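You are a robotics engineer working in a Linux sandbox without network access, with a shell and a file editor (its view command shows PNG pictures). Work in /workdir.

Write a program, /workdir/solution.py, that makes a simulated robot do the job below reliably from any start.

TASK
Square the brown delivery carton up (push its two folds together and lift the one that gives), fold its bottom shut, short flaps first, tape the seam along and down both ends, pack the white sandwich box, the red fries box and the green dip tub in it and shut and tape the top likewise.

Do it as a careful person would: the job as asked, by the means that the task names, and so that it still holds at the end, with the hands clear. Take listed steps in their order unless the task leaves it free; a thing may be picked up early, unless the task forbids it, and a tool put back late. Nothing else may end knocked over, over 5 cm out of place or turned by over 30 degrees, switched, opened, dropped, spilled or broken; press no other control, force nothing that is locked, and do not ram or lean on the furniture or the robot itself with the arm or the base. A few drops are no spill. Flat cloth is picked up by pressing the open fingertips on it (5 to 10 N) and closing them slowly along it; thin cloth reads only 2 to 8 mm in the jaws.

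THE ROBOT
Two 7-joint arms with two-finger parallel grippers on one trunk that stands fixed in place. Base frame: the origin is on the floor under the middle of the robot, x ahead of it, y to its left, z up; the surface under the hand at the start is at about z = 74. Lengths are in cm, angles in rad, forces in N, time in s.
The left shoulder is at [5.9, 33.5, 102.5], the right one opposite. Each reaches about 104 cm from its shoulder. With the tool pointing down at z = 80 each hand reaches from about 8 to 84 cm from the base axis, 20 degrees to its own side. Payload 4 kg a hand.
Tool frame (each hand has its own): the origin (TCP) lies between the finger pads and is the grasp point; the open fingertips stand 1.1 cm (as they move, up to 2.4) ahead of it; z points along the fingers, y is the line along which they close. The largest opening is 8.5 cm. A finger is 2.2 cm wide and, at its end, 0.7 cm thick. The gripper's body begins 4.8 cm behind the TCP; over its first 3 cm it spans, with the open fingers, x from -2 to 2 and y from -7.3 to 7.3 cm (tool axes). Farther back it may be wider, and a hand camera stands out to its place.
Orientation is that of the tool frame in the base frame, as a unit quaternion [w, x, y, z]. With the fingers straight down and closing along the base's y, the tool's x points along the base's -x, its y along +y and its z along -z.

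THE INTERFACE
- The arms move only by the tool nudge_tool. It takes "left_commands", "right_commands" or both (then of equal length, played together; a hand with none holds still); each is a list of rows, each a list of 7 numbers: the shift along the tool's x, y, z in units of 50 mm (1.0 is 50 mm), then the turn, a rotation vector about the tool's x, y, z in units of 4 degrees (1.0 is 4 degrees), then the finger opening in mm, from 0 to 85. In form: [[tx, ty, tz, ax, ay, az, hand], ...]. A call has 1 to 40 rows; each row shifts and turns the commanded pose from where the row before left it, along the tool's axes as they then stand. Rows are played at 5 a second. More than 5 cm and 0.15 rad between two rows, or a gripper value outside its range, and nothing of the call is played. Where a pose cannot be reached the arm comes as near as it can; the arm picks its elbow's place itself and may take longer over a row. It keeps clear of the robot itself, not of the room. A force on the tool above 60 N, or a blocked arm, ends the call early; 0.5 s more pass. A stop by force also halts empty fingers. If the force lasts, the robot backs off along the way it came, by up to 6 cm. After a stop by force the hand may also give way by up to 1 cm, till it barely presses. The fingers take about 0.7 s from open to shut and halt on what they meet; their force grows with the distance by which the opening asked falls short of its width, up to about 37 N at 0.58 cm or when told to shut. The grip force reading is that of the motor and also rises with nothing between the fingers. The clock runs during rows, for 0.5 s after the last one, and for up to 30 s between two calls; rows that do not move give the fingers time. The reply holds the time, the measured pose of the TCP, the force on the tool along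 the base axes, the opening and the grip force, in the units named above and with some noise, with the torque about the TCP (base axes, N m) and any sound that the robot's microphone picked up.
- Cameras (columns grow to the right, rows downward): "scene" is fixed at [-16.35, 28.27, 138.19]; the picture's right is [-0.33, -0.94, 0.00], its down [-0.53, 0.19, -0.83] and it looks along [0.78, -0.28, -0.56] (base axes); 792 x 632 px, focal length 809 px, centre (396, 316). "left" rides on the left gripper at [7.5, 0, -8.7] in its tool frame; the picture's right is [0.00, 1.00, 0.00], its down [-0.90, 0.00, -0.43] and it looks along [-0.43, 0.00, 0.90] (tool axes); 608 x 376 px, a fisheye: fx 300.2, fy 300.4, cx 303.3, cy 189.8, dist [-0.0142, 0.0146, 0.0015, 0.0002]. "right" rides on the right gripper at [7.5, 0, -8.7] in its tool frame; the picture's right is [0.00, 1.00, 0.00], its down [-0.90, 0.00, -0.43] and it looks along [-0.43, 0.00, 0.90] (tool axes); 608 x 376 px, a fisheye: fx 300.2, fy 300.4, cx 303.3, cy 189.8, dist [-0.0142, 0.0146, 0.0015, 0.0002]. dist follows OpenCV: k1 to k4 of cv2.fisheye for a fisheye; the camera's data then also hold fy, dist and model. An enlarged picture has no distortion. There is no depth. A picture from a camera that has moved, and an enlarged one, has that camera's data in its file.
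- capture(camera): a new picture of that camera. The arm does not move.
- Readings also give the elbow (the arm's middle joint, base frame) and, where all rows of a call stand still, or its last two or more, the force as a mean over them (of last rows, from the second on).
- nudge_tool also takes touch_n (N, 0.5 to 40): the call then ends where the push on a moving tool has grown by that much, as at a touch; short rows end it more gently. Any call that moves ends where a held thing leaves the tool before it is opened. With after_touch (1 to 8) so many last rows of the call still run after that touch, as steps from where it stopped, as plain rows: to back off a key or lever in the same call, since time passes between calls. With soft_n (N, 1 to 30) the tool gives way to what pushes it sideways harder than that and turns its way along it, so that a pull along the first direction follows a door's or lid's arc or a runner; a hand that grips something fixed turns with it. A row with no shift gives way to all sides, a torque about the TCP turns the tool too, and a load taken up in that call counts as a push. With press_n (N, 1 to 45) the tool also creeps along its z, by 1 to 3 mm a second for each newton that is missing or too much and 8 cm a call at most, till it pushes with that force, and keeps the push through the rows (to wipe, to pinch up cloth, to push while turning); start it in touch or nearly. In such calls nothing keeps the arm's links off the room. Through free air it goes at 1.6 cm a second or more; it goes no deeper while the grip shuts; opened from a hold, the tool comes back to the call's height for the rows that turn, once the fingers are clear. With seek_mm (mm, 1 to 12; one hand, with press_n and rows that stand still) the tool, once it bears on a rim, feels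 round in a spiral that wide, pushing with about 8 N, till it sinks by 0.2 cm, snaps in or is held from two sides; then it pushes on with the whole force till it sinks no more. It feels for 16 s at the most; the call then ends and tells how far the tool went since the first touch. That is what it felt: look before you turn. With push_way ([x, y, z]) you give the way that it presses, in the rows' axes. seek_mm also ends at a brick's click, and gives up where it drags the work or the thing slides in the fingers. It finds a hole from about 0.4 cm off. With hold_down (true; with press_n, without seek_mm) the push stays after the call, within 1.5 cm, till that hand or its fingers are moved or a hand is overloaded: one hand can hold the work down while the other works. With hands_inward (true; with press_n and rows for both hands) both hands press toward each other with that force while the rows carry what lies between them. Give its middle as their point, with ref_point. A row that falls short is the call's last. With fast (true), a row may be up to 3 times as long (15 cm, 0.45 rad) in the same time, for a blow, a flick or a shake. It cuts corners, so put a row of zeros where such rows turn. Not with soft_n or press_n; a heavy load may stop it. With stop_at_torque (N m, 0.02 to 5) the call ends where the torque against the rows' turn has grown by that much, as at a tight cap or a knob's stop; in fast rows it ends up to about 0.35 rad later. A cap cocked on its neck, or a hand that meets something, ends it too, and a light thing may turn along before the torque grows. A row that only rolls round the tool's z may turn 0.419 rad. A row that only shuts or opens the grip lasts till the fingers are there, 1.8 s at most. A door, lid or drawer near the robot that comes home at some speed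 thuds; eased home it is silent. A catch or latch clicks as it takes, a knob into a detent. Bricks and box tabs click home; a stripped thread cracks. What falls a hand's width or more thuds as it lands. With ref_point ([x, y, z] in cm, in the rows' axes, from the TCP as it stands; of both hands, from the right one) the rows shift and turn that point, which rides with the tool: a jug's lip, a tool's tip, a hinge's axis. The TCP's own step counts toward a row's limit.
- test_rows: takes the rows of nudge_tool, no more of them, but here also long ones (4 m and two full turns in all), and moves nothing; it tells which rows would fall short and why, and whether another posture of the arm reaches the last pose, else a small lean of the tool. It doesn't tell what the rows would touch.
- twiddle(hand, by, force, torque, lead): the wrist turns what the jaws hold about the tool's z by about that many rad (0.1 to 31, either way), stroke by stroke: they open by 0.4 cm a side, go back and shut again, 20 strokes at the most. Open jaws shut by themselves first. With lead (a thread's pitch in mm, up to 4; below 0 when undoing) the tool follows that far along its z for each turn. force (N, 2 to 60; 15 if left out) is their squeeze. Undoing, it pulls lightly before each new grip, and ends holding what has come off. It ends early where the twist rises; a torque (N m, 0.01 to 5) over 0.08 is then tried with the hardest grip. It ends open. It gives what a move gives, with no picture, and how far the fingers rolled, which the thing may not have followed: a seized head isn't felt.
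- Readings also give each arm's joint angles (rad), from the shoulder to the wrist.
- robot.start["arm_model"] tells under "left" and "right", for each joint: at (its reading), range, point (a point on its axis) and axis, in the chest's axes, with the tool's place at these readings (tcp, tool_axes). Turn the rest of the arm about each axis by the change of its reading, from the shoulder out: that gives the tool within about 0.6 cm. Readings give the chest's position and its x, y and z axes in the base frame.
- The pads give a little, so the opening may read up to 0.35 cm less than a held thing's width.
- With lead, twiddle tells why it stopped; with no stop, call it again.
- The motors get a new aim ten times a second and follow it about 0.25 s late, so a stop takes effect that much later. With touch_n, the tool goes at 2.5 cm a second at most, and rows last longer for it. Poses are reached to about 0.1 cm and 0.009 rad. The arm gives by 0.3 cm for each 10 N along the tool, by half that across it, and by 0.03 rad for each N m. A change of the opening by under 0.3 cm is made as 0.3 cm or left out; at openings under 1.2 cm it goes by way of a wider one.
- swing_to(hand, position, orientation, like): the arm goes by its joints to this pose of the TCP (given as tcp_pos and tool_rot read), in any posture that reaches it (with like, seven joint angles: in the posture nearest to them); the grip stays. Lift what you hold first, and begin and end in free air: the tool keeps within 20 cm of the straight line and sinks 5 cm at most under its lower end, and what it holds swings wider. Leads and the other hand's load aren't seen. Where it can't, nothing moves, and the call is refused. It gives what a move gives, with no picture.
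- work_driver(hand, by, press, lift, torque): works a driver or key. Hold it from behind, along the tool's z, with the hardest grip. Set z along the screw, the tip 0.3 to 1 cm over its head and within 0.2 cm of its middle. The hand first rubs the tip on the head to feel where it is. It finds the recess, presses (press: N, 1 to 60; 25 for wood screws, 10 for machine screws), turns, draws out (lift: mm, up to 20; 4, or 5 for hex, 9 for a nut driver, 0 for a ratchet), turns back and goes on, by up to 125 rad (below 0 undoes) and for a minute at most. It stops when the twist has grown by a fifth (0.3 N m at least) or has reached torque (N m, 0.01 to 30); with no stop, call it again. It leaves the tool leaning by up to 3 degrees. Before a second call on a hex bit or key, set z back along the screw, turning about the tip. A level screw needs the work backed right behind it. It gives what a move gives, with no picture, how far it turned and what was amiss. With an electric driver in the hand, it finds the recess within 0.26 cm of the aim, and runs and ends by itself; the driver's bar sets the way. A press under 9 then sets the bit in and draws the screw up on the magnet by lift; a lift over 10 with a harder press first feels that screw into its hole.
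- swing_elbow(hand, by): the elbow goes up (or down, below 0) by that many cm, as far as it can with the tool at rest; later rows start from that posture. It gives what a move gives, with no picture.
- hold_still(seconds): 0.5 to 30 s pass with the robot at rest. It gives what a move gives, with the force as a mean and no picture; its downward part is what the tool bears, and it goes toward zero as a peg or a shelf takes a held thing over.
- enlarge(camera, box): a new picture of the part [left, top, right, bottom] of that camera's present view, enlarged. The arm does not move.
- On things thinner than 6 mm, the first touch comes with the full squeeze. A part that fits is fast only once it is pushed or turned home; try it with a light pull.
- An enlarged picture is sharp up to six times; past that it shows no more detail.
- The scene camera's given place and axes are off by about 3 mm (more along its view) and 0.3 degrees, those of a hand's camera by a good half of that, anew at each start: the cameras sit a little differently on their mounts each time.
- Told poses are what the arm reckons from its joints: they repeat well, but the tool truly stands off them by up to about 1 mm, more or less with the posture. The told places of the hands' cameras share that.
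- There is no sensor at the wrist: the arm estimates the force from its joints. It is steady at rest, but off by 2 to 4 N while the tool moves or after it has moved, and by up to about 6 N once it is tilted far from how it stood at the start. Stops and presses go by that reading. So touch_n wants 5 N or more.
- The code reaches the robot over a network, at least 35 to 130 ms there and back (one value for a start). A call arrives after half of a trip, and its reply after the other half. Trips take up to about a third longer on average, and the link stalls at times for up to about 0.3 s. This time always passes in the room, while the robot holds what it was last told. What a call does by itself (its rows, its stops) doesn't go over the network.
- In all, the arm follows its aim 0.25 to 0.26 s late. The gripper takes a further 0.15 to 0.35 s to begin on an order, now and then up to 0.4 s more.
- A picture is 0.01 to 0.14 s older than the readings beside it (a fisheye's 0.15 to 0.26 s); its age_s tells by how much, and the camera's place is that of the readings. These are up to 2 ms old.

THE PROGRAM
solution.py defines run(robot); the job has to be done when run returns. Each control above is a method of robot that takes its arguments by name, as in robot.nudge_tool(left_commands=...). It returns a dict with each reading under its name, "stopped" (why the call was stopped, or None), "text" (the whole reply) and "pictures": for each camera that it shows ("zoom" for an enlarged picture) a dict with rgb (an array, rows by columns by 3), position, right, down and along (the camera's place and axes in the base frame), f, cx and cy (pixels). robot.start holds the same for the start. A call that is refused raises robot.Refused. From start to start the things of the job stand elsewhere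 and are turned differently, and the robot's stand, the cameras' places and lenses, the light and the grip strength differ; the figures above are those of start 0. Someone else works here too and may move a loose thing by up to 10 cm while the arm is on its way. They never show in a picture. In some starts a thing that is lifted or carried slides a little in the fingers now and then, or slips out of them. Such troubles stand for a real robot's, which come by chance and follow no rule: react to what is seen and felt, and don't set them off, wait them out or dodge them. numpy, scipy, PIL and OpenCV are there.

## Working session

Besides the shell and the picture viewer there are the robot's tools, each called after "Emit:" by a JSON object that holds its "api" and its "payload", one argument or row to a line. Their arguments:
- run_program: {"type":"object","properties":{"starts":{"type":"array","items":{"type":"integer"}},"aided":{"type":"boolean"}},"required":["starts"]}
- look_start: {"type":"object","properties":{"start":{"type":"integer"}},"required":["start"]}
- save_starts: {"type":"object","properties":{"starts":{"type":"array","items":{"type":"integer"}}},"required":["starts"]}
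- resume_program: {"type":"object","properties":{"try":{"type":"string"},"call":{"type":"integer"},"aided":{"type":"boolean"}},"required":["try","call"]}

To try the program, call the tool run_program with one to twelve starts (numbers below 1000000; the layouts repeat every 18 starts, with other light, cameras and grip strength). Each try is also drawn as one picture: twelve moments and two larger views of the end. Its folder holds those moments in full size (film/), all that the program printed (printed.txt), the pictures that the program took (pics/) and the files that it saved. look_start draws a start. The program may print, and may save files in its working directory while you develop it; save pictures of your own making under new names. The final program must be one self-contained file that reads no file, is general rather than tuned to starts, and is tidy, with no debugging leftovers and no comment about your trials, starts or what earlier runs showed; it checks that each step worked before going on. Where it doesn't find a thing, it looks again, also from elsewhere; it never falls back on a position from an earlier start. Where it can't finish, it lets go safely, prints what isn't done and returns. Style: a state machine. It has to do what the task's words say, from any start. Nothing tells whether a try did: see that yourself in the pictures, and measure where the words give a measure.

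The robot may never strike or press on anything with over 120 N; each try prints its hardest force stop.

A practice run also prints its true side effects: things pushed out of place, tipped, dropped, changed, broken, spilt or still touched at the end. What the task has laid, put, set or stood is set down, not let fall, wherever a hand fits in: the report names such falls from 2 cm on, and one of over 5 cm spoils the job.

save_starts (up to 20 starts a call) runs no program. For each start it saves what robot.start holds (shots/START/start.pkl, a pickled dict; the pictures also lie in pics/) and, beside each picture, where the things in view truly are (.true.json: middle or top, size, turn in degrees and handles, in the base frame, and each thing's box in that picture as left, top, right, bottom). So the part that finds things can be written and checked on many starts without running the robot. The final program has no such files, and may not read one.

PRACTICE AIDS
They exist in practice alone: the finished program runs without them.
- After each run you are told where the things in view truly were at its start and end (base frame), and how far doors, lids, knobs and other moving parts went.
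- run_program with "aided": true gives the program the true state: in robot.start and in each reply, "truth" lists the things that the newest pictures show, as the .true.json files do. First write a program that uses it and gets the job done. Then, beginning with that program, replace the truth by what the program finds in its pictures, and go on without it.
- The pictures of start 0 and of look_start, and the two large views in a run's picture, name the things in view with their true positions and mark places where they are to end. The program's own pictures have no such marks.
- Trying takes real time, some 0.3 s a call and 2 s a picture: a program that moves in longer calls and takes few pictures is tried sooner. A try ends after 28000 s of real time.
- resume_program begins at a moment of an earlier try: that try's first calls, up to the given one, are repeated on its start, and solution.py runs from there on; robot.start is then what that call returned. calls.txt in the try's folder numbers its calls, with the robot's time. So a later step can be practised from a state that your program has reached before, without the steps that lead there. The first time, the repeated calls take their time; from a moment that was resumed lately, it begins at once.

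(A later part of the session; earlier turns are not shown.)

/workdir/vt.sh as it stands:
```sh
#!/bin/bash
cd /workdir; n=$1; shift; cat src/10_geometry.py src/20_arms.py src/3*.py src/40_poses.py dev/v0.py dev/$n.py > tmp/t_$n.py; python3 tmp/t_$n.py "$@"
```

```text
truly, parts that move: brown delivery carton left bottom flap turns from 90 (shut) to 0 (open) degrees: 0 at the start, 0 to 130.1 on the way, 89.7 at the end; brown delivery carton front bottom flap turns from 90 (shut) to 0 (open) degrees: 0 at the start, -0.3 to 90.3 on the way, 90 at the end; brown delivery carton left wall turns from 90 (shut) to 0 (open) degrees: 2 at the start, 2 to 135 on the way, 89.7 at the end; brown delivery carton back bottom flap turns from 90 (shut) to 0 (open) degrees: 0 at the start, -0.1 to 90.3 on the way, 90 at the end; brown delivery carton right bottom flap turns from 90 (shut) to 0 (open) degrees: -0 at the start, -0 to 127.8 on the way, 89.7 at the end; brown delivery carton back wall turns from 90 (shut) to 0 (open) degrees: 178 at the start, 45 to 178 on the way, 90.3 at the end; brown delivery carton left top flap turns from 90 (shut) to 0 (open) degrees: 0 at the start, 0 to 118.8 on the way, 90 at the end; brown delivery carton front top flap turns from 90 (shut) to 0 (open) degrees: 0 at the start, -0.6 to 90.3 on the way, 90.3 at the end
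The carton is packed and taped.

start 205: the program crashed; ended at 1 s after 3 calls; force stops 0; side effects: none; picture: runs/035_start205/film.png
truly, at the start (base frame, cm): white sandwich box middle [87.9, 13.3, 77.3], turned -89.0 degrees; brown delivery carton inside top [56.4, -14.8, 82.8], turned -100.0 degrees; red fries box middle [78.4, 13.5, 77.2], turned -94.0 degrees; green dip tub middle [69.4, 13.7, 77.1], turned -91.0 degrees; brown delivery carton front bottom flap middle [51.5, -13.9, 74.2], turned to 0.0 degrees (shut 90.0, open 0.0); brown delivery carton left bottom flap middle [52.5, -10.5, 74.9], turned to 0.0 degrees (shut 90.0, open 0.0); brown delivery carton back bottom flap middle [48.6, -30.6, 75.2], turned to 0.0 degrees (shut 90.0, open 0.0); brown delivery carton right bottom flap middle [48.4, -34.2, 74.5], turned to -0.0 degrees (shut 90.0, open 0.0); brown delivery carton left wall middle [61.4, -12.1, 74.9], turned to 2.0 degrees (shut 90.0, open 0.0); brown delivery carton back wall middle [57.8, -32.3, 75.2], turned to 178.0 degrees (shut 90.0, open 0.0); brown delivery carton right wall middle [57.2, -35.8, 74.5], turned to 2.0 degrees (shut 90.0, open 0.0); brown delivery carton left top flap middle [70.3, -13.6, 74.9], turned to 0.0 degrees (shut 90.0, open 0.0); brown delivery carton front top flap middle [70.0, -17.2, 74.2], turned to 0.0 degrees (shut 90.0, open 0.0); brown delivery carton back top flap middle [67.1, -33.9, 75.2], turned to 0.0 degrees (shut 90.0, open 0.0)
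truly, at the end (base frame, cm): white sandwich box middle [87.9, 13.3, 77.3], turned -89.0 degrees; brown delivery carton inside top [56.4, -14.8, 82.8], turned -100.0 degrees; red fries box middle [78.4, 13.5, 77.2], turned -94.0 degrees; green dip tub middle [69.4, 13.7, 77.1], turned -91.0 degrees; brown delivery carton front bottom flap middle [51.5, -13.9, 74.2], turned to 0.0 degrees (shut 90.0, open 0.0); brown delivery carton left bottom flap middle [52.5, -10.5, 74.9], turned to 0.0 degrees (shut 90.0, open 0.0); brown delivery carton back bottom flap middle [48.6, -30.6, 75.2], turned to 0.0 degrees (shut 90.0, open 0.0); brown delivery carton right bottom flap middle [48.4, -34.2, 74.5], turned to -0.0 degrees (shut 90.0, open 0.0); brown delivery carton left wall middle [61.4, -12.1, 74.9], turned to 2.0 degrees (shut 90.0, open 0.0); brown delivery carton back wall middle [57.8, -32.3, 75.2], turned to 178.0 degrees (shut 90.0, open 0.0); brown delivery carton right wall middle [57.2, -35.8, 74.5], turned to 2.0 degrees (shut 90.0, open 0.0); brown delivery carton left top flap middle [70.3, -13.6, 74.9], turned to 0.0 degrees (shut 90.0, open 0.0); brown delivery carton front top flap middle [70.0, -17.2, 74.2], turned to 0.0 degrees (shut 90.0, open 0.0); brown delivery carton back top flap middle [67.1, -33.9, 75.2], turned to 0.0 degrees (shut 90.0, open 0.0)
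truly, parts that move: brown delivery carton front bottom flap turns from 90 (shut) to 0 (open) degrees: 0 at the start, 0 to 0 on the way, 0 at the end; brown delivery carton left bottom flap turns from 90 (shut) to 0 (open) degrees: 0 at the start, 0 to 0 on the way, 0 at the end; brown delivery carton back bottom flap turns from 90 (shut) to 0 (open) degrees: 0 at the start, 0 to 0 on the way, 0 at the end; brown delivery carton right bottom flap turns from 90 (shut) to 0 (open) degrees: -0 at the start, -0 to -0 on the way, -0 at the end; brown delivery carton left wall turns from 90 (shut) to 0 (open) degrees: 2 at the start, 2 to 2 on the way, 2 at the end; brown delivery carton back wall turns from 90 (shut) to 0 (open) degrees: 178 at the start, 178 to 178 on the way, 178 at the end; brown delivery carton right wall turns from 90 (shut) to 0 (open) degrees: 2 at the start, 2 to 2 on the way, 2 at the end; brown delivery carton left top flap turns from 90 (shut) to 0 (open) degrees: 0 at the start, 0 to 0 on the way, 0 at the end
Traceback (most recent call last):
  File "solution.py", line 2068, in run
    else: job.run(job.survey)
          ~~~~~~~^^^^^^^^^^^^
  File "solution.py", line 1268, in run
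    state = state()
  File "solution.py", line 2044, in state
    return real(self)
  File "solution.py", line 1409, in square
    self.looks_like(*(Shape(LYING, shear) for shear in (FLAT, 15, 30, 45, 60, 75, 90)))
    ~~~~~~~~~~~~~~~^^^^^^^^^^^^^^^^^^^^^^^^^^^^^^^^^^^^^^^^^^^^^^^^^^^^^^^^^^^^^^^^^^^^
  File "solution.py", line 1373, in looks_like
    self.shape, self.box = self.eyes.likeliest(self.box, shapes)
                           ~~~~~~~~~~~~~~~~~~~^^^^^^^^^^^^^^^^^^
  File "solution.py", line 1995, in likeliest
    shape = s.both('likeliest', real, truth, guess=box, shapes=list(shapes))
  File "solution.py", line 1973, in both
    t = truth() if s.robot.truth else None
        ~~~~~^^
  File "solution.py", line 1990, in truth
    t = true_shape(s.robot)
  File "solution.py", line 1926, in true_shape
    t = tap.truth; c = t['C']
                       ~^^^^^
KeyError: 'C'

start 208: the program ran to its end; ended at 868 s after 415 calls; force stops 0; side effects: none; picture: runs/035_start208/film.png
truly, at the start (base frame, cm): brown delivery carton middle [61.5, -12.9, 74.2], turned -55.0 degrees; white sandwich box middle [58.1, 19.7, 77.3], turned -103.0 degrees; brown delivery carton inside top [57.8, -15.5, 82.8], turned -55.0 degrees; red fries box middle [48.9, 22.1, 77.2], turned -108.0 degrees; green dip tub middle [40.2, 24.4, 77.1], turned -105.0 degrees; brown delivery carton left bottom flap middle [52.1, -15.2, 74.9], turned to 0.0 degrees (shut 90.0, open 0.0); brown delivery carton front bottom flap middle [53.8, -18.3, 74.2], turned to 0.0 degrees (shut 90.0, open 0.0); black order board middle [49.4, 22.0, 74.6], turned -105.0 degrees; brown delivery carton back bottom flap middle [63.5, -32.2, 75.2], turned to 0.0 degrees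 (shut 90.0, open 0.0); brown delivery carton left wall middle [59.5, -10.1, 74.9], turned to 2.0 degrees (shut 90.0, open 0.0); brown delivery carton right bottom flap middle [65.8, -34.9, 74.5], turned to -0.0 degrees (shut 90.0, open 0.0); brown delivery carton back wall middle [71.2, -26.9, 75.2], turned to 178.0 degrees (shut 90.0, open 0.0); brown delivery carton right wall middle [73.2, -29.8, 74.5], turned to 2.0 degrees (shut 90.0, open 0.0); brown delivery carton left top flap middle [66.8, -4.9, 74.9], turned to 0.0 degrees (shut 90.0, open 0.0); brown delivery carton front top flap middle [69.2, -7.6, 74.2], turned to 0.0 degrees (shut 90.0, open 0.0); brown delivery carton back top flap middle [78.9, -21.5, 75.2], turned to 0.0 degrees (shut 90.0, open 0.0)
truly, at the end (base frame, cm): brown delivery carton middle [72.2, -14.9, 79.2], turned -64.0 degrees; roller grill leaflet middle [41.3, 78.0, 87.3], turned -45.0 degrees; brown delivery carton back top flap middle [60.5, -20.5, 84.3], turned to 90.0 degrees (shut 90.0, open 0.0); brown delivery carton back wall middle [56.6, -22.4, 79.2], turned to 90.1 degrees (shut 90.0, open 0.0); brown delivery carton right top flap middle [67.8, -25.7, 83.9], turned to 90.0 degrees (shut 90.0, open 0.0); black order board middle [49.4, 22.0, 74.6], turned -105.0 degrees
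truly, parts that move: brown delivery carton left bottom flap turns from 90 (shut) to 0 (open) degrees: 0 at the start, 0 to 128.5 on the way, 89.7 at the end; brown delivery carton front bottom flap turns from 90 (shut) to 0 (open) degrees: 0 at the start, -0.3 to 90.3 on the way, 90 at the end; brown delivery carton back bottom flap turns from 90 (shut) to 0 (open) degrees: 0 at the start, -0.5 to 90.3 on the way, 90 at the end; brown delivery carton left wall turns from 90 (shut) to 0 (open) degrees: 2 at the start, 2 to 135 on the way, 89.9 at the end; brown delivery carton right bottom flap turns from 90 (shut) to 0 (open) degrees: -0 at the start, -0 to 129.8 on the way, 89.7 at the end; brown delivery carton back wall turns from 90 (shut) to 0 (open) degrees: 178 at the start, 45 to 178 on the way, 90.1 at the end; brown delivery carton right wall turns from 90 (shut) to 0 (open) degrees: 2 at the start, 2 to 93.3 on the way, 89.9 at the end; brown delivery carton left top flap turns from 90 (shut) to 0 (open) degrees: 0 at the start, 0 to 116.8 on the way, 90 at the end
The carton is packed and taped.

start 209: the program ran to its end; ended at 568 s after 274 calls; force stops 0; side effects: none; picture: runs/035_start209/film.png
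truly, at the start (base frame, cm): brown delivery carton middle [64.5, -12.7, 74.2], turned -57.0 degrees; white sandwich box middle [45.7, 17.7, 77.3], turned 111.0 degrees; brown delivery carton inside top [60.7, -15.2, 82.8], turned -57.0 degrees; red fries box middle [54.7, 20.8, 77.2], turned 106.0 degrees; green dip tub middle [63.2, 23.7, 77.1], turned 109.0 degrees; brown delivery carton left bottom flap middle [55.0, -14.7, 74.9], turned to 0.0 degrees (shut 90.0, open 0.0); brown delivery carton front bottom flap middle [56.6, -17.9, 74.2], turned to 0.0 degrees (shut 90.0, open 0.0); brown delivery carton left wall middle [62.5, -9.8, 74.9], turned to 2.0 degrees (shut 90.0, open 0.0); brown delivery carton back bottom flap middle [66.0, -32.1, 75.2], turned to 0.0 degrees (shut 90.0, open 0.0); brown delivery carton right bottom flap middle [68.2, -34.8, 74.5], turned to -0.0 degrees (shut 90.0, open 0.0); brown delivery carton back wall middle [73.8, -26.9, 75.2], turned to 178.0 degrees (shut 90.0, open 0.0); brown delivery carton left top flap middle [70.0, -4.9, 74.9], turned to 0.0 degrees (shut 90.0, open 0.0); brown delivery carton front top flap middle [72.3, -7.6, 74.2], turned to 0.0 degrees (shut 90.0, open 0.0); black order board middle [54.2, 20.6, 74.6], turned 109.0 degrees; brown delivery carton right wall middle [75.7, -29.9, 74.5], turned to 2.0 degrees (shut 90.0, open 0.0); brown delivery carton back top flap middle [81.6, -21.8, 75.2], turned to 0.0 degrees (shut 90.0, open 0.0)
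truly, at the end (base frame, cm): brown delivery carton middle [70.6, -11.9, 79.2], turned -62.0 degrees; white sandwich box middle [45.7, 17.7, 77.3], turned 111.0 degrees; red fries box middle [54.7, 20.8, 77.2], turned 106.0 degrees; green dip tub middle [63.2, 23.7, 77.1], turned 109.0 degrees; brown delivery carton right top flap middle [68.7, -26.7, 88.2], turned to 1.5 degrees (shut 90.0, open 0.0); brown delivery carton left top flap middle [57.2, -5.4, 88.2], turned to 1.5 degrees (shut 90.0, open 0.0); brown delivery carton back top flap middle [55.4, -20.1, 88.6], turned to 1.1 degrees (shut 90.0, open 0.0); brown delivery carton front top flap middle [70.6, -11.9, 88.6], turned to -0.3 degrees (shut 90.0, open 0.0); brown delivery carton right wall middle [68.7, -26.8, 79.2], turned to 89.7 degrees (shut 90.0, open 0.0); brown delivery carton left wall middle [57.2, -5.3, 79.2], turned to 89.7 degrees (shut 90.0, open 0.0); brown delivery carton back wall middle [55.3, -20.2, 79.2], turned to 90.3 degrees (shut 90.0, open 0.0); brown delivery carton left bottom flap middle [59.2, -9.1, 74.5], turned to 89.7 degrees (shut 90.0, open 0.0); black order board middle [54.2, 20.6, 74.6], turned 109.0 degrees; brown delivery carton back bottom flap middle [59.1, -18.1, 74.2], turned to 90.0 degrees (shut 90.0, open 0.0); brown delivery carton front bottom flap middle [66.8, -13.9, 74.2], turned to 90.0 degrees (shut 90.0, open 0.0); red tape gun middle [91.4, -36.7, 76.9], turned 14.0 degrees
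truly, parts that move: brown delivery carton left bottom flap turns from 90 (shut) to 0 (open) degrees: 0 at the start, 0 to 129.1 on the way, 89.7 at the end; brown delivery carton front bottom flap turns from 90 (shut) to 0 (open) degrees: 0 at the start, 0 to 90.3 on the way, 90 at the end; brown delivery carton left wall turns from 90 (shut) to 0 (open) degrees: 2 at the start, 2 to 135 on the way, 89.7 at the end; brown delivery carton back bottom flap turns from 90 (shut) to 0 (open) degrees: 0 at the start, 0 to 90.3 on the way, 90 at the end; brown delivery carton right bottom flap turns from 90 (shut) to 0 (open) degrees: -0 at the start, -0 to 128.2 on the way, 89.7 at the end; brown delivery carton back wall turns from 90 (shut) to 0 (open) degrees: 178 at the start, 45 to 178 on the way, 90.3 at the end; brown delivery carton left top flap turns from 90 (shut) to 0 (open) degrees: 0 at the start, 0 to 3.7 on the way, 1.5 at the end; brown delivery carton front top flap turns from 90 (shut) to 0 (open) degrees: 0 at the start, -1 to 1 on the way, -0.3 at the end
turn: the carton has not turned
turn: the carton has not turned
turn: the carton has not turned
turn: the carton has not turned
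turn: the carton has not turned
Not done: packing it, taping its top

start 211: the program ran to its end; ended at 949 s after 438 calls; force stops 0; side effects: none; picture: runs/035_start211/film.png
truly, at the start (base frame, cm): brown delivery carton middle [60.8, -13.4, 74.2], turned -45.0 degrees; white sandwich box middle [51.3, 15.2, 77.3], turned -43.0 degrees; brown delivery carton inside top [57.7, -16.6, 82.8], turned -45.0 degrees; red fries box middle [44.5, 8.5, 77.2], turned -48.0 degrees; green dip tub middle [38.2, 2.1, 77.1], turned -45.0 degrees; black order board middle [44.9, 8.8, 74.6], turned -45.0 degrees; brown delivery carton left bottom flap middle [52.0, -17.3, 74.9], turned to 0.0 degrees (shut 90.0, open 0.0); brown delivery carton front bottom flap middle [54.2, -20.1, 74.2], turned to 0.0 degrees (shut 90.0, open 0.0); brown delivery carton back bottom flap middle [66.2, -32.1, 75.2], turned to 0.0 degrees (shut 90.0, open 0.0); brown delivery carton left wall middle [58.3, -11.0, 74.9], turned to 2.0 degrees (shut 90.0, open 0.0); brown delivery carton right bottom flap middle [68.9, -34.3, 74.5], turned to -0.0 degrees (shut 90.0, open 0.0); brown delivery carton back wall middle [72.8, -25.5, 75.2], turned to 178.0 degrees (shut 90.0, open 0.0); brown delivery carton left top flap middle [64.7, -4.6, 74.9], turned to 0.0 degrees (shut 90.0, open 0.0); brown delivery carton right wall middle [75.3, -28.0, 74.5], turned to 2.0 degrees (shut 90.0, open 0.0)
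truly, at the end (base frame, cm): brown delivery carton middle [73.9, -15.9, 79.2], turned -63.0 degrees; roller grill leaflet middle [41.3, 78.0, 87.3], turned -45.0 degrees; brown delivery carton back top flap middle [62.3, -21.8, 84.3], turned to 90.1 degrees (shut 90.0, open 0.0); brown delivery carton back wall middle [58.4, -23.8, 79.2], turned to 90.3 degrees (shut 90.0, open 0.0); brown delivery carton right top flap middle [69.7, -26.9, 83.9], turned to 90.0 degrees (shut 90.0, open 0.0)
truly, parts that move: brown delivery carton left bottom flap turns from 90 (shut) to 0 (open) degrees: 0 at the start, 0 to 128.3 on the way, 89.7 at the end; brown delivery carton front bottom flap turns from 90 (shut) to 0 (open) degrees: 0 at the start, 0 to 90.3 on the way, 90 at the end; brown delivery carton back bottom flap turns from 90 (shut) to 0 (open) degrees: 0 at the start, 0 to 90.3 on the way, 90 at the end; brown delivery carton left wall turns from 90 (shut) to 0 (open) degrees: 2 at the start, 2 to 135 on the way, 89.7 at the end; brown delivery carton right bottom flap turns from 90 (shut) to 0 (open) degrees: -0 at the start, -0 to 129 on the way, 89.7 at the end; brown delivery carton back wall turns from 90 (shut) to 0 (open) degrees: 178 at the start, 45 to 178 on the way, 90.3 at the end; brown delivery carton left top flap turns from 90 (shut) to 0 (open) degrees: 0 at the start, 0 to 117.6 on the way, 90 at the end; brown delivery carton right wall turns from 90 (shut) to 0 (open) degrees: 2 at the start, 2 to 129.4 on the way, 89.7 at the end
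pack: the fries box does not go in
The carton is packed and taped.

start 213: the program ran to its end; ended at 946 s after 448 calls; force stops 0; side effects: none; picture: runs/035_start213/film.png
truly, at the start (base frame, cm): brown delivery carton middle [68.5, -17.5, 74.2], turned -90.0 degrees; white sandwich box middle [83.1, 7.1, 77.3], turned -122.0 degrees; brown delivery carton inside top [64.0, -17.5, 82.8], turned -90.0 degrees; red fries box middle [75.3, 12.5, 77.2], turned -127.0 degrees; green dip tub middle [67.9, 17.6, 77.1], turned -124.0 degrees; brown delivery carton front bottom flap middle [59.1, -17.5, 74.2], turned to 0.0 degrees (shut 90.0, open 0.0); brown delivery carton left bottom flap middle [59.5, -14.0, 74.9], turned to 0.0 degrees (shut 90.0, open 0.0); brown delivery carton back bottom flap middle [59.1, -34.5, 75.2], turned to 0.0 degrees (shut 90.0, open 0.0); brown delivery carton right bottom flap middle [59.5, -38.0, 74.5], turned to -0.0 degrees (shut 90.0, open 0.0); brown delivery carton left wall middle [68.5, -14.0, 74.9], turned to 2.0 degrees (shut 90.0, open 0.0); brown delivery carton back wall middle [68.5, -34.5, 75.2], turned to 178.0 degrees (shut 90.0, open 0.0); brown delivery carton right wall middle [68.5, -38.0, 74.5], turned to 2.0 degrees (shut 90.0, open 0.0); brown delivery carton left top flap middle [77.5, -14.0, 74.9], turned to 0.0 degrees (shut 90.0, open 0.0); brown delivery carton front top flap middle [77.9, -17.5, 74.2], turned to 0.0 degrees (shut 90.0, open 0.0); brown delivery carton back top flap middle [77.9, -34.5, 75.2], turned to 0.0 degrees (shut 90.0, open 0.0); black order board middle [75.7, 12.2, 74.6], turned -124.0 degrees
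truly, at the end (base frame, cm): brown delivery carton middle [73.6, -18.6, 79.2], turned -64.0 degrees; brown delivery carton back top flap middle [61.9, -24.4, 84.3], turned to 90.0 degrees (shut 90.0, open 0.0); brown delivery carton back wall middle [58.0, -26.2, 79.2], turned to 90.2 degrees (shut 90.0, open 0.0); brown delivery carton right top flap middle [69.3, -29.5, 83.9], turned to 90.0 degrees (shut 90.0, open 0.0); brown delivery carton right wall middle [71.1, -33.4, 79.2], turned to 89.8 degrees (shut 90.0, open 0.0)
truly, parts that move: brown delivery carton front bottom flap turns from 90 (shut) to 0 (open) degrees: 0 at the start, -0.6 to 90.3 on the way, 90 at the end; brown delivery carton left bottom flap turns from 90 (shut) to 0 (open) degrees: 0 at the start, 0 to 129.2 on the way, 89.7 at the end; brown delivery carton back bottom flap turns from 90 (shut) to 0 (open) degrees: 0 at the start, -0.7 to 90.3 on the way, 90 at the end; brown delivery carton right bottom flap turns from 90 (shut) to 0 (open) degrees: -0 at the start, -0 to 128.2 on the way, 89.7 at the end; brown delivery carton left wall turns from 90 (shut) to 0 (open) degrees: 2 at the start, 2 to 135 on the way, 89.8 at the end; brown delivery carton back wall turns from 90 (shut) to 0 (open) degrees: 178 at the start, 45 to 178 on the way, 90.2 at the end; brown delivery carton right wall turns from 90 (shut) to 0 (open) degrees: 2 at the start, 2 to 93.2 on the way, 89.8 at the end; brown delivery carton left top flap turns from 90 (shut) to 0 (open) degrees: 0 at the start, 0 to 117.3 on the way, 90 at the end
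The carton is packed and taped.

start 214: the program ran to its end; ended at 926 s after 442 calls; force stops 0; side effects: none; picture: runs/035_start214/film.png
truly, at the start (base frame, cm): brown delivery carton middle [60.8, -13.4, 74.2], turned -45.0 degrees; white sandwich box middle [44.3, 0.5, 77.3], turned -137.0 degrees; brown delivery carton inside top [57.7, -16.6, 82.8], turned -45.0 degrees; red fries box middle [38.1, 7.7, 77.2], turned -142.0 degrees; green dip tub middle [32.2, 14.4, 77.1], turned -139.0 degrees; black order board middle [38.4, 7.3, 74.6], turned -139.0 degrees; brown delivery carton left bottom flap middle [52.0, -17.3, 74.9], turned to 0.0 degrees (shut 90.0, open 0.0); brown delivery carton front bottom flap middle [54.2, -20.1, 74.2], turned to 0.0 degrees (shut 90.0, open 0.0); brown delivery carton back bottom flap middle [66.2, -32.1, 75.2], turned to 0.0 degrees (shut 90.0, open 0.0); brown delivery carton left wall middle [58.3, -11.0, 74.9], turned to 2.0 degrees (shut 90.0, open 0.0); brown delivery carton left top flap middle [64.7, -4.6, 74.9], turned to 0.0 degrees (shut 90.0, open 0.0); brown delivery carton right bottom flap middle [68.9, -34.3, 74.5], turned to -0.0 degrees (shut 90.0, open 0.0); brown delivery carton front top flap middle [67.4, -6.8, 74.2], turned to 0.0 degrees (shut 90.0, open 0.0); brown delivery carton back wall middle [72.8, -25.5, 75.2], turned to 178.0 degrees (shut 90.0, open 0.0); brown delivery carton right wall middle [75.3, -28.0, 74.5], turned to 2.0 degrees (shut 90.0, open 0.0)
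truly, at the end (base frame, cm): brown delivery carton middle [73.0, -16.5, 79.2], turned -66.0 degrees; roller grill leaflet middle [41.3, 78.0, 87.3], turned -45.0 degrees; brown delivery carton back top flap middle [61.1, -21.8, 84.3], turned to 90.0 degrees (shut 90.0, open 0.0); brown delivery carton back wall middle [57.1, -23.6, 79.2], turned to 90.1 degrees (shut 90.0, open 0.0); brown delivery carton right top flap middle [68.3, -27.2, 83.9], turned to 90.0 degrees (shut 90.0, open 0.0); brown delivery carton right wall middle [70.0, -31.2, 79.2], turned to 89.9 degrees (shut 90.0, open 0.0)
truly, parts that move: brown delivery carton left bottom flap turns from 90 (shut) to 0 (open) degrees: 0 at the start, 0 to 129.3 on the way, 89.7 at the end; brown delivery carton front bottom flap turns from 90 (shut) to 0 (open) degrees: 0 at the start, -0.6 to 90.3 on the way, 90 at the end; brown delivery carton back bottom flap turns from 90 (shut) to 0 (open) degrees: 0 at the start, -0.8 to 90.3 on the way, 90 at the end; brown delivery carton left wall turns from 90 (shut) to 0 (open) degrees: 2 at the start, 2 to 135 on the way, 89.9 at the end; brown delivery carton left top flap turns from 90 (shut) to 0 (open) degrees: 0 at the start, 0 to 118 on the way, 90 at the end; brown delivery carton right bottom flap turns from 90 (shut) to 0 (open) degrees: -0 at the start, -0 to 127.5 on the way, 89.7 at the end; brown delivery carton front top flap turns from 90 (shut) to 0 (open) degrees: 0 at the start, -0.6 to 90.3 on the way, 90.3 at the end; brown delivery carton back wall turns from 90 (shut) to 0 (open) degrees: 178 at the start, 45 to 178 on the way, 90.1 at the end
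The carton is packed and taped.

start 215: the program ran to its end; ended at 612 s after 288 calls; force stops 0; side effects: none; picture: runs/035_start215/film.png
truly, at the start (base frame, cm): brown delivery carton middle [61.0, -14.7, 74.2], turned -46.0 degrees; white sandwich box middle [38.6, 21.7, 77.3], turned 42.0 degrees; brown delivery carton inside top [57.8, -17.7, 82.8], turned -46.0 degrees; red fries box middle [44.8, 14.4, 77.2], turned 37.0 degrees; green dip tub middle [50.5, 7.5, 77.1], turned 40.0 degrees; brown delivery carton back bottom flap middle [65.9, -33.4, 75.2], turned to 0.0 degrees (shut 90.0, open 0.0); brown delivery carton right bottom flap middle [68.6, -35.7, 74.5], turned to -0.0 degrees (shut 90.0, open 0.0); black order board middle [44.4, 14.8, 74.6], turned 40.0 degrees; brown delivery carton front bottom flap middle [54.2, -21.1, 74.2], turned to 0.0 degrees (shut 90.0, open 0.0); brown delivery carton left bottom flap middle [52.1, -18.3, 74.9], turned to 0.0 degrees (shut 90.0, open 0.0); brown delivery carton back wall middle [72.7, -27.0, 75.2], turned to 178.0 degrees (shut 90.0, open 0.0); brown delivery carton right wall middle [75.2, -29.5, 74.5], turned to 2.0 degrees (shut 90.0, open 0.0); brown delivery carton left wall middle [58.6, -12.1, 74.9], turned to 2.0 degrees (shut 90.0, open 0.0); brown delivery carton back top flap middle [79.5, -20.5, 75.2], turned to 0.0 degrees (shut 90.0, open 0.0); brown delivery carton right top flap middle [81.7, -23.3, 74.5], turned to -0.0 degrees (shut 90.0, open 0.0); brown delivery carton front top flap middle [67.8, -8.2, 74.2], turned to 0.0 degrees (shut 90.0, open 0.0)
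truly, at the end (base frame, cm): brown delivery carton middle [71.4, -10.6, 79.2], turned -69.0 degrees; white sandwich box middle [39.4, 18.7, 77.3], turned 42.0 degrees; red fries box middle [44.8, 14.5, 77.2], turned 37.0 degrees; green dip tub middle [50.5, 7.5, 77.1], turned 40.0 degrees; black order board middle [44.4, 14.8, 74.6], turned 40.0 degrees; brown delivery carton left top flap middle [59.0, -2.4, 88.2], turned to -0.0 degrees (shut 90.0, open 0.0); tower sandwich leaflet middle [44.8, 81.6, 118.3], turned -45.0 degrees; brown delivery carton left wall middle [59.0, -2.4, 79.2], turned to 89.7 degrees (shut 90.0, open 0.0); brown delivery carton back top flap middle [55.3, -16.9, 88.6], turned to 1.2 degrees (shut 90.0, open 0.0); brown delivery carton left bottom flap middle [60.5, -6.4, 74.6], turned to 89.9 degrees (shut 90.0, open 0.0); brown delivery carton back wall middle [55.3, -16.9, 79.2], turned to 90.3 degrees (shut 90.0, open 0.0); roller grill leaflet middle [44.8, 81.6, 87.3], turned -45.0 degrees; brown delivery carton front top flap middle [71.4, -10.6, 88.6], turned to -0.0 degrees (shut 90.0, open 0.0)
truly, parts that move: brown delivery carton back bottom flap turns from 90 (shut) to 0 (open) degrees: 0 at the start, -0.1 to 90.3 on the way, 90.1 at the end; brown delivery carton right bottom flap turns from 90 (shut) to 0 (open) degrees: -0 at the start, -0 to 126 on the way, 89.9 at the end; brown delivery carton front bottom flap turns from 90 (shut) to 0 (open) degrees: 0 at the start, 0 to 90.3 on the way, 90.1 at the end; brown delivery carton left bottom flap turns from 90 (shut) to 0 (open) degrees: 0 at the start, 0 to 131.6 on the way, 89.9 at the end; brown delivery carton back wall turns from 90 (shut) to 0 (open) degrees: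 178 at the start, 45 to 178 on the way, 90.3 at the end; brown delivery carton right wall turns from 90 (shut) to 0 (open) degrees: 2 at the start, 2 to 135 on the way, 89.7 at the end; brown delivery carton left wall turns from 90 (shut) to 0 (open) degrees: 2 at the start, 2 to 135 on the way, 89.7 at the end; brown delivery carton back top flap turns from 90 (shut) to 0 (open) degrees: 0 at the start, 0 to 2.1 on the way, 1.2 at the end
pack: the fingers do not get down beside the sandwich box
pack: the fingers do not get down beside the sandwich box
pack: the fingers do not get down beside the sandwich box
pack: the fingers do not get down beside the sandwich box
pack: the fingers do not get down beside the sandwich box
Not done: packing it, taping its top

start 216: the program ran to its end; ended at 877 s after 426 calls; force stops 0; side effects: none; picture: runs/035_start216/film.png
truly, at the start (base frame, cm): brown delivery carton middle [59.9, -4.3, 74.2], turned -61.0 degrees; white sandwich box middle [51.8, 20.3, 77.3], turned -159.0 degrees; brown delivery carton inside top [56.0, -6.5, 82.8], turned -61.0 degrees; red fries box middle [48.7, 29.3, 77.2], turned -164.0 degrees; green dip tub middle [45.8, 37.8, 77.1], turned -161.0 degrees; tower sandwich leaflet middle [41.3, 85.1, 118.3], turned -45.0 degrees; roller grill leaflet middle [41.3, 85.1, 87.3], turned -45.0 degrees; brown delivery carton left bottom flap middle [50.3, -5.7, 74.9], turned to 0.0 degrees (shut 90.0, open 0.0); brown delivery carton front bottom flap middle [51.7, -8.9, 74.2], turned to 0.0 degrees (shut 90.0, open 0.0); brown delivery carton left wall middle [58.2, -1.3, 74.9], turned to 2.0 degrees (shut 90.0, open 0.0); brown delivery carton back bottom flap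 middle [60.0, -23.8, 75.2], turned to 0.0 degrees (shut 90.0, open 0.0); brown delivery carton right bottom flap middle [62.0, -26.6, 74.5], turned to -0.0 degrees (shut 90.0, open 0.0); brown delivery carton back wall middle [68.2, -19.2, 75.2], turned to 178.0 degrees (shut 90.0, open 0.0); brown delivery carton left top flap middle [66.0, 3.1, 74.9], turned to 0.0 degrees (shut 90.0, open 0.0); brown delivery carton front top flap middle [68.1, 0.2, 74.2], turned to 0.0 degrees (shut 90.0, open 0.0); brown delivery carton right wall middle [69.9, -22.3, 74.5], turned to 2.0 degrees (shut 90.0, open 0.0)
truly, at the end (base frame, cm): brown delivery carton middle [73.0, -7.7, 79.2], turned -67.0 degrees; black order board middle [48.9, 28.8, 74.6], turned -161.0 degrees
truly, parts that move: brown delivery carton left bottom flap turns from 90 (shut) to 0 (open) degrees: 0 at the start, 0 to 127.9 on the way, 89.7 at the end; brown delivery carton front bottom flap turns from 90 (shut) to 0 (open) degrees: 0 at the start, 0 to 90.3 on the way, 90 at the end; brown delivery carton left wall turns from 90 (shut) to 0 (open) degrees: 2 at the start, 2 to 135 on the way, 89.7 at the end; brown delivery carton back bottom flap turns from 90 (shut) to 0 (open) degrees: 0 at the start, 0 to 90.3 on the way, 90 at the end; brown delivery carton right bottom flap turns from 90 (shut) to 0 (open) degrees: -0 at the start, -0 to 128.9 on the way, 89.7 at the end; brown delivery carton back wall turns from 90 (shut) to 0 (open) degrees: 178 at the start, 45 to 178 on the way, 90.3 at the end; brown delivery carton left top flap turns from 90 (shut) to 0 (open) degrees: 0 at the start, 0 to 117.6 on the way, 90 at the end; brown delivery carton front top flap turns from 90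 (shut) to 0 (open) degrees: 0 at the start, -0.6 to 90.3 on the way, 90.3 at the end
The carton is packed and taped.
```

```bash
cd /workdir; cat rl.sh; for s in 202 209 211 215; do echo == $s; grep -n -E '!!|WRONG|MOVED|SLIDE' runs/035_start$s/log.txt | cut -c1-200; done
```

```text
#!/bin/bash
# rl.sh RUN_startN fromCall toCall : compact log by call numbers
awk -v a=$2 -v b=$3 '/^\[/{n=substr($1,2)+0} n>=a&&n<=b' runs/$1/log.txt | sed -E "${Q:+s/XXXX//;#}s/ q\([^)]*\)//g; s/ like\([^)]*\)//; s/close_in:[0-9]*<//; s/ e\(-?0\.[01] -?0\.[01] -?0\.[01]\)//g; s/ w8\.5[0-9]\/0//g; s/ p\([^)]*\)( e\([^)]*\))?( F[^)]*\) ROL)/\1\2/; s/ M\([^)]*\)//; s/'hardest press[^']*'//; s/ \[\]//; s/heard: //; s/ t90//; s/hand out of reach, approached as far as the arm can/OOR/; ${F:+s/XXXX//;#}s/=>.* d\(/ d(/" | cut -c1-${W:-200}
== 202
106:   MOVED tape gun (92.9 -40.0 76.9) -> (93.8 -40.8 76.9) yaw 35.0 tilt 0
160:   SLIDE tape gun (-3.7 1.7 4.0) -> (-4.1 1.7 4.4)
229:   MOVED fries box (45.5 7.3 77.2) -> (50.3 8.8 77.2) yaw -63.0 tilt 0
231:!! pack: the fingers do not get down beside the fries box
251:   MOVED sandwich box (61.0 -16.2 76.9) -> (59.9 -13.4 76.9) yaw -163.0 tilt 0
277:   MOVED dip tub (65.8 -25.5 77.2) -> (65.9 -25.5 76.6) yaw 148.0 tilt 0
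289:   MOVED sandwich box (59.9 -13.4 76.9) -> (60.2 -12.8 76.9) yaw -164.0 tilt 0
290:   MOVED fries box (62.8 -19.5 76.9) -> (63.2 -19.3 76.4) yaw -154.0 tilt 0
313:   MOVED dip tub (65.9 -25.5 76.6) -> (66.5 -25.3 76.6) yaw 148.0 tilt 0
324:   MOVED fries box (63.2 -19.3 76.4) -> (63.8 -19.4 76.4) yaw -153.0 tilt 0
342:   SLIDE tape gun (-3.8 1.8 4.2) -> (-3.3 1.7 4.6)
349:   SLIDE tape gun (-3.3 1.7 4.6) -> (-4.4 1.7 5.4)
383:   MOVED dip tub (66.5 -25.3 76.6) -> (67.1 -25.4 76.6) yaw 149.0 tilt 0
405:   see taped  False WRONG True  0.1s
406:!! inspect: the tape does not cover the seam and both ends
435:   MOVED sandwich box (60.2 -12.8 76.9) -> (60.8 -13.0 76.9) yaw -163.0 tilt 0
492:!! The carton is packed and taped.
== 209
137:   SLIDE tape gun (-4.1 1.7 4.3) -> (-4.5 1.6 4.3)
172:   see likeliest  (1, 90, 90, 90, 90) WRONG Shape(turns=2, shear=90, short=0, near=0, far=0)  1.1s
173:!! turn: the carton has not turned
188:   see likeliest  (1, 90, 90, 90, 90) WRONG Shape(turns=2, shear=90, short=0, near=0, far=0)  1.1s
189:!! turn: the carton has not turned
207:   see likeliest  (1, 90, 90, 90, 90) WRONG Shape(turns=2, shear=90, short=0, near=0, far=0)  1.1s
208:!! turn: the carton has not turned
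223:   see likeliest  (1, 90, 90, 90, 90) WRONG Shape(turns=2, shear=90, short=0, near=0, far=0)  1.1s
224:!! turn: the carton has not turned
242:   see likeliest  (1, 90, 90, 90, 90) WRONG Shape(turns=2, shear=90, short=0, near=0, far=0)  2.3s
243:!! turn: the carton has not turned
249:!! Not done: packing it, taping its top
== 211
99:   MOVED tape gun (92.9 -40.0 76.9) -> (93.8 -40.7 76.9) yaw 35.0 tilt 0
154:   SLIDE tape gun (-3.8 1.8 4.1) -> (-4.1 1.7 4.4)
211:   MOVED sandwich box (62.0 -16.3 77.5) -> (62.1 -16.4 76.9) yaw 26.0 tilt 0
227:   SLIDE fries box (1.3 -0.1 1.3) -> (-0.0 -0.1 5.6)
232:   MOVED sandwich box (62.1 -16.4 76.9) -> (63.0 -16.1 76.9) yaw 27.0 tilt 0
233:   SLIDE fries box (-0.0 -0.1 5.6) -> (0.6 -0.0 5.2)
234:!! pack: the fries box does not go in
239:   SLIDE fries box (0.6 -0.0 5.2) -> (2.0 -0.0 4.2)
256:   MOVED sandwich box (63.0 -16.1 76.9) -> (61.7 -13.2 76.9) yaw 20.0 tilt 0
283:   MOVED dip tub (68.1 -25.3 77.2) -> (68.1 -25.3 76.6) yaw -113.0 tilt 0
298:   MOVED sandwich box (61.7 -13.2 76.9) -> (62.3 -12.7 76.9) yaw 18.0 tilt 0
299:   MOVED fries box (64.8 -19.2 76.9) -> (65.4 -19.2 76.4) yaw -154.0 tilt 0
300:   MOVED dip tub (68.1 -25.3 76.6) -> (68.7 -25.3 76.6) yaw -114.0 tilt 0
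349:   SLIDE tape gun (-3.9 1.8 4.0) -> (-4.3 1.7 4.2)
382:   SLIDE tape gun (-4.3 1.7 4.2) -> (-4.7 1.6 4.6)
415:!! The carton is packed and taped.
== 215
111:   MOVED tape gun (97.4 -39.0 76.9) -> (99.9 -40.8 76.9) yaw 18.0 tilt 0
216:   MOVED sandwich box (38.6 21.7 77.3) -> (39.4 18.7 77.3) yaw 42.0 tilt 0
222:!! pack: the fingers do not get down beside the sandwich box
232:!! pack: the fingers do not get down beside the sandwich box
242:!! pack: the fingers do not get down beside the sandwich box
252:!! pack: the fingers do not get down beside the sandwich box
262:!! pack: the fingers do not get down beside the sandwich box
266:!! Not done: packing it, taping its top
```

```bash
cd /workdir && ./vt.sh v17 scene,left,right $(ls runs/035_start209/look_*likeliest.pkl | sed -n '7,10p' | tail -n 3) ; ls runs/035_start209/look_*likeliest.pkl; ./rl.sh 035_start209 165 205 | cut -c1-170
```

```text
runs/035_start209/look_0003_likeliest.pkl
runs/035_start209/look_0027_likeliest.pkl
runs/035_start209/look_0042_likeliest.pkl
runs/035_start209/look_0063_likeliest.pkl
runs/035_start209/look_0082_likeliest.pkl
runs/035_start209/look_0099_likeliest.pkl
runs/035_start209/look_0174_likeliest.pkl
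runs/035_start209/look_0191_likeliest.pkl
runs/035_start209/look_0209_likeliest.pkl
runs/035_start209/look_0230_likeliest.pkl
runs/035_start209/look_0248_likeliest.pkl
runs/035_start209/look_0269_likeliest.pkl
[168] 380s watch:168<inspect:494 |r p(18.0 -4.9 30.9) e(-14.6 -13.9 20.9) F(-0 -0 -2)  d(0.3 0.6) -0
[169] 384s watch:168<inspect:494 swing_to |l p(-18.7 8.8 22.7) e(-1.4 2.1 -6.6) F(-2 1 2)
[170] 387s watch:168<inspect:494 swing_to |l p(-23.0 -2.0 26.0) e(-4.3 -10.7 3.3) F(-5 -1 1)
[171] 389s watch:168<inspect:494 |l p(-23.0 -2.0 26.0) F(-5 -1 1)
   see likeliest  (1, 90, 90, 90, 90)  1.5s
   see taped  True  0.1s
>> turn at call 174
[175] 394s carry:294 |r p(19.5 -0.2 19.1) e(1.6 5.6 -11.8) F(1 1 -0)  d(0.3 0.1) -2
[176] 396s carry:294 swing_to |l p(-20.5 -2.6 30.1) e(2.6 -0.7 4.1) F(-6 -2 2)
[177] 400s carry:294 swing_to |l p(-16.9 -0.2 27.3) e(3.6 2.4 -2.8) F(-6 -2 2)
[178] 402s carry:294 swing_to |l p(-19.4 -0.8 18.0) e(-2.5 -0.6 -9.2) F(-6 -3 1)
[179] 403s carry:294 |l p(-19.4 -0.8 18.0) F(-6 -3 1) w6.01/0
   see carton  (64.3 -14.2) -61 err(-0.2 -0.2) 3.7 (0.94 0.95 90077.40) 0.9s
[183] 406s carry:296<turn:267 |l p(-16.4 -0.8 14.1) e(3.1 -0.8 -4.0) F(-6 -1 1) w6.01/0 |r p(16.6 -0.2 15.2) e(-2.8 0.7 -4.0) F(1 1 -2)  d(0.2 0.2) -4
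[184] 408s carry:297<turn:267 |l p(-14.2 -0.8 13.9) e(2.1 -0.0 -0.1) F(-12 -2 4) w6.09/1 |r p(14.6 -0.2 15.2) e(-2.0 -0.0 0.1) F(7 2 -2)  d(0.1 0.2) -4
[185] 414s carry:301<turn:267 |l p(-13.7 1.3 10.8) e(0.2 2.0 -3.3) F(-7 -1 -0) w6.05/1 |r p(15.0 -0.8 11.6) e(0.9 -0.6 -3.5) F(7 1 -2)  d(0.6 1.2) -2 t171
[186] 416s carry:302<turn:267 |l p(-13.7 1.4 9.7) e(-0.3 0.1 -1.2) F(-8 0 1) w6.05/0 |r p(15.0 -0.8 10.6) e(0.5 -0.1 -1.1) F(8 1 -2)  d(0.6 1.3) -3 t173
[187] 418s carry:303<turn:267 |l p(-14.9 1.3 9.8) e(-1.5 0.0 -0.0) F(-0 -1 -1) w6.01/0 |r p(16.0 -0.9 10.5) e(1.5 -0.1 0.0) F(1 0 -1)  d(0.3 1.9) -4 t180
[188] 419s carry:304<turn:267 |l p(-18.9 1.6 13.6) e(-4.1 0.2 3.9) F(-1 -0 -2) w6.01/0 |r p(20.0 -1.1 14.5) e(4.0 -0.2 4.0) F(-0 2 -2)
   see likeliest  (1, 90, 90, 90, 90) WRONG Shape(turns=2, shear=90, short=0, near=0, far=0)  1.1s
!! turn: the carton has not turned
[192] 423s back_off:135<recover:81 |l p(-19.4 3.3 13.6) F(-1 -0 -2) w6.99/0  d(-0.2 4.3) -1 t180
[193] 424s back_off:136<recover:81 |l p(-20.8 4.3 16.5) e(-1.4 1.1 2.8) F(-1 -1 0) w6.99/0
[194] 426s back_off:135<recover:81 |r p(19.6 2.2 14.4) F(-0 1 -2) w1.01/0
[195] 428s back_off:136<recover:81 |r p(20.8 1.2 17.5) e(1.2 -0.9 3.0) F(0 1 -2) w1.01/0
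[196] 430s rise:124<back_off:137 |l p(-20.7 4.2 32.9) e(0.1 -0.1 16.5) F(-2 -1 -2) w6.99/0 |r p(18.8 -0.9 32.9) e(-1.9 -2.1 15.4) F(-0 3 0) w1.01/0
>> turn at call 196
[197] 434s carry:294 |l p(-19.3 -0.8 18.1) e(1.5 -5.1 -14.8) F(-5 -2 2) w6.01/0 |r p(19.5 -0.2 19.1) e(0.7 0.6 -13.8) F(-1 1 -2)
   see carton  (62.4 -15.4) -65 err(0.0 -4.1) -0.2 (0.94 0.92 90303.40) 0.9s
[201] 436s carry:296<turn:267 |l p(-16.4 -0.8 14.0) e(2.7 0.8 -4.1) F(-5 -3 2) w6.01/0 |r p(16.6 -0.2 15.2) e(-3.2 -0.3 -4.0) F(-0 -0 -2)  d(-0.1 4.1) 0 t180
[202] 438s carry:297<turn:267 |l p(-14.2 -0.7 14.0) e(2.2 0.1 -0.1) F(-12 -3 2) w6.05/1 |r p(14.5 -0.2 15.1) e(-2.0 -0.0 0.0) F(6 1 -1)  d(0.1 4.2) -0 t180
[203] 444s carry:301<turn:267 |l p(-13.7 1.3 10.8) e(0.2 2.1 -3.3) F(-7 -1 0) w6.05/1 |r p(15.1 1.1 11.6) e(1.0 1.3 -3.5) F(4 -0 -4)  d(0.7 -1.2) 0 t99
[204] 446s carry:302<turn:267 |l p(-13.7 1.3 9.7) e(-0.3 -0.0 -1.2) F(-6 -1 0) w6.09/1 |r p(15.0 1.1 10.5) e(0.5 -0.0 -1.1) F(3 2 -3)  d(0.7 -1.7) 1 t91
[205] 448s carry:303<turn:267 |l p(-15.0 1.3 9.7) e(-1.6 -0.1 -0.1) F(0 1 -1) w6.01/0 |r p(16.0 1.2 10.5) e(1.5 0.0 -0.0) F(-2 1 -3)  d(0.5 -1.8) 1
```

View /workdir/tmp/m.png

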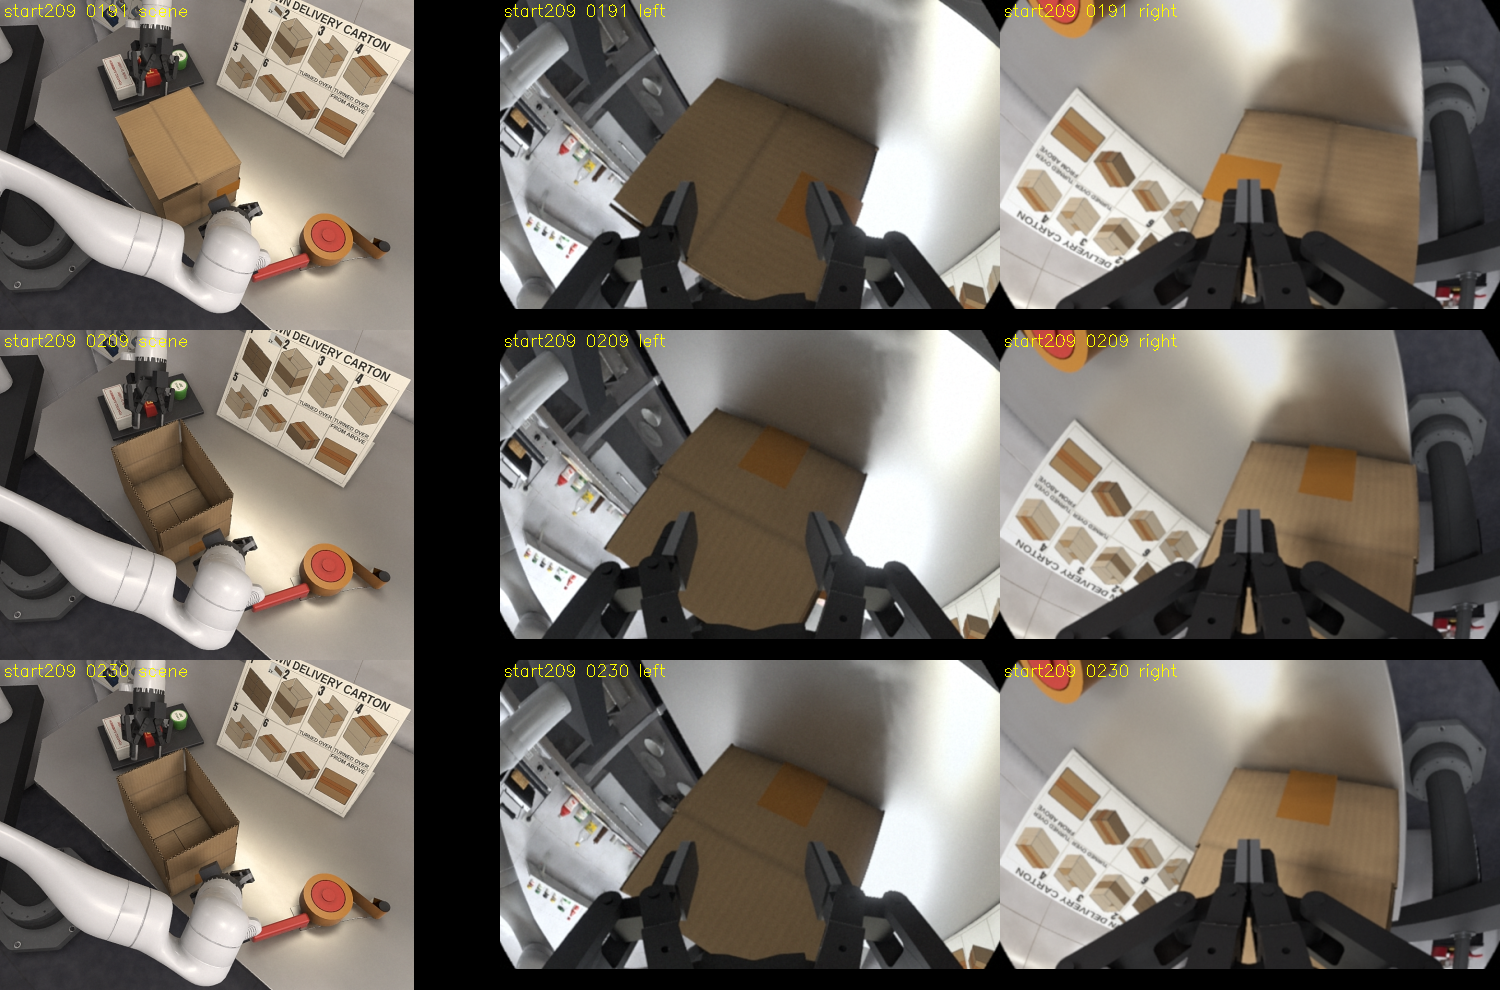

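```bash
cd /workdir && ./rl.sh 035_start215 222 246 | cut -c1-190; ./vt.sh v17 scene,left,right $(ls runs/035_start215/look_*food.pkl | head -n 2)
```

```text
[222] 485s carry:296<turn:267 |l p(-16.4 -2.8 9.3) e(3.0 -0.2 -4.1) F(-1 -1 0) w6.01/0 |r p(16.4 -2.1 10.4) e(-3.3 0.2 -4.0) F(-3 -1 -2)  d(0.3 0.0) -1 t180
[223] 488s carry:297<turn:267 |l p(-14.2 -2.7 9.3) e(2.2 0.1 -0.1) F(-7 -2 0) w6.05/0 |r p(14.5 -2.2 10.5) e(-2.1 -0.0 0.1) F(3 -0 -0)  d(0.1 0.1) -1 t180
[224] 494s carry:301<turn:267 |l p(-13.5 0.1 9.2) e(0.3 2.9 -0.2) F(-8 1 1) w6.05/1 |r p(15.2 -1.4 9.9) e(1.1 0.8 -0.5) F(4 -0 -2)  d(0.8 -0.5) -2 t91
[225] 495s carry:302<turn:267 |l p(-13.5 0.2 8.3) e(-0.3 0.0 -1.0) F(-6 1 5) w6.07/2 |r p(15.2 -1.4 9.0) e(0.5 -0.1 -1.0) F(3 0 -2)  d(0.9 -0.5) -2
[226] 497s carry:303<turn:267 |l p(-14.8 0.3 8.2) e(-1.7 0.1 0.0) F(-1 0 2) w6.01/0 |r p(16.1 -1.3 8.9) e(1.4 0.0 0.0) F(-3 -2 -1)  d(0.6 -0.5) -2
[227] 499s carry:304<turn:267 |l p(-18.8 0.3 12.0) e(-4.1 0.1 3.9) F(-2 0 0) w6.01/0 |r p(20.1 -1.5 12.8) e(3.9 -0.2 3.9) F(-2 -0 -1)
   see likeliest  (3, 90, 0, 0, 0)  1.1s
>> pack at call 230
[231] 502s park:544<pack:516 swing_to |l p(-20.9 16.6 29.8) e(-1.5 15.7 17.7) F(-1 -0 2) w6.01/0  d(-0.1 0.1) -2
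[232] 506s park:544<pack:516 swing_to |l p(-31.9 25.3 60.5) e(-11.0 8.7 30.7) F(0 4 -10) w5.96/0
[233] 509s park:544<pack:516 swing_to |l p(-53.3 12.2 43.5) e(-21.4 -13.1 -16.9) F(-0 -1 1) w6.01/0
[234] 511s park:544<pack:516 swing_to |l p(-67.5 8.4 36.0) e(-14.3 -3.8 -7.5) F(-1 -1 1) w6.01/0
[235] 512s park:544<pack:516 |l p(-67.5 8.4 36.0) F(0 -1 1) w6.01/0
[236] 518s pick:574 |r p(-45.2 -7.7 12.8) e(-64.7 -6.7 0.0) F(-2 0 -2) w7.88/0  d(-1.4 0.2) -6
   MOVED sandwich box (38.6 21.7 77.3) -> (39.4 18.7 77.3) yaw 42.0 tilt 0
   see food sandwich box (39.6 18.6) -137 err(-0.1 0.2) 0.9 (0.93 0.99 15801.60) 0.7s
[240] 523s pick:574 |r p(-41.8 -7.0 12.7) e(3.4 0.8 -0.1) F(-1 0 -2) w7.88/0
   see food sandwich box (39.5 18.7) -138 err(-0.1 0.0) -0.3 (0.93 0.99 15395.20) 0.7s
[244] 528s pick:576<pack:517 |r p(-42.2 -7.0 9.7) e(-0.4 -0.0 -3.0) F(-2 -0 -2) w7.88/0
[245] 530s lower:393<pick:577 |r p(-42.4 -7.1 7.0) e(-0.2 -0.1 -2.8) F(-2 -1 1) w7.92/1 STOP stopped in row 9 (right hand): the force on the tool changed by as much as was asked; the command
!! pack: the fingers do not get down beside the sandwich box
[246] 532s back_off:135<recover:81 |r p(-42.3 -7.1 7.0) F(-2 1 -0)
```

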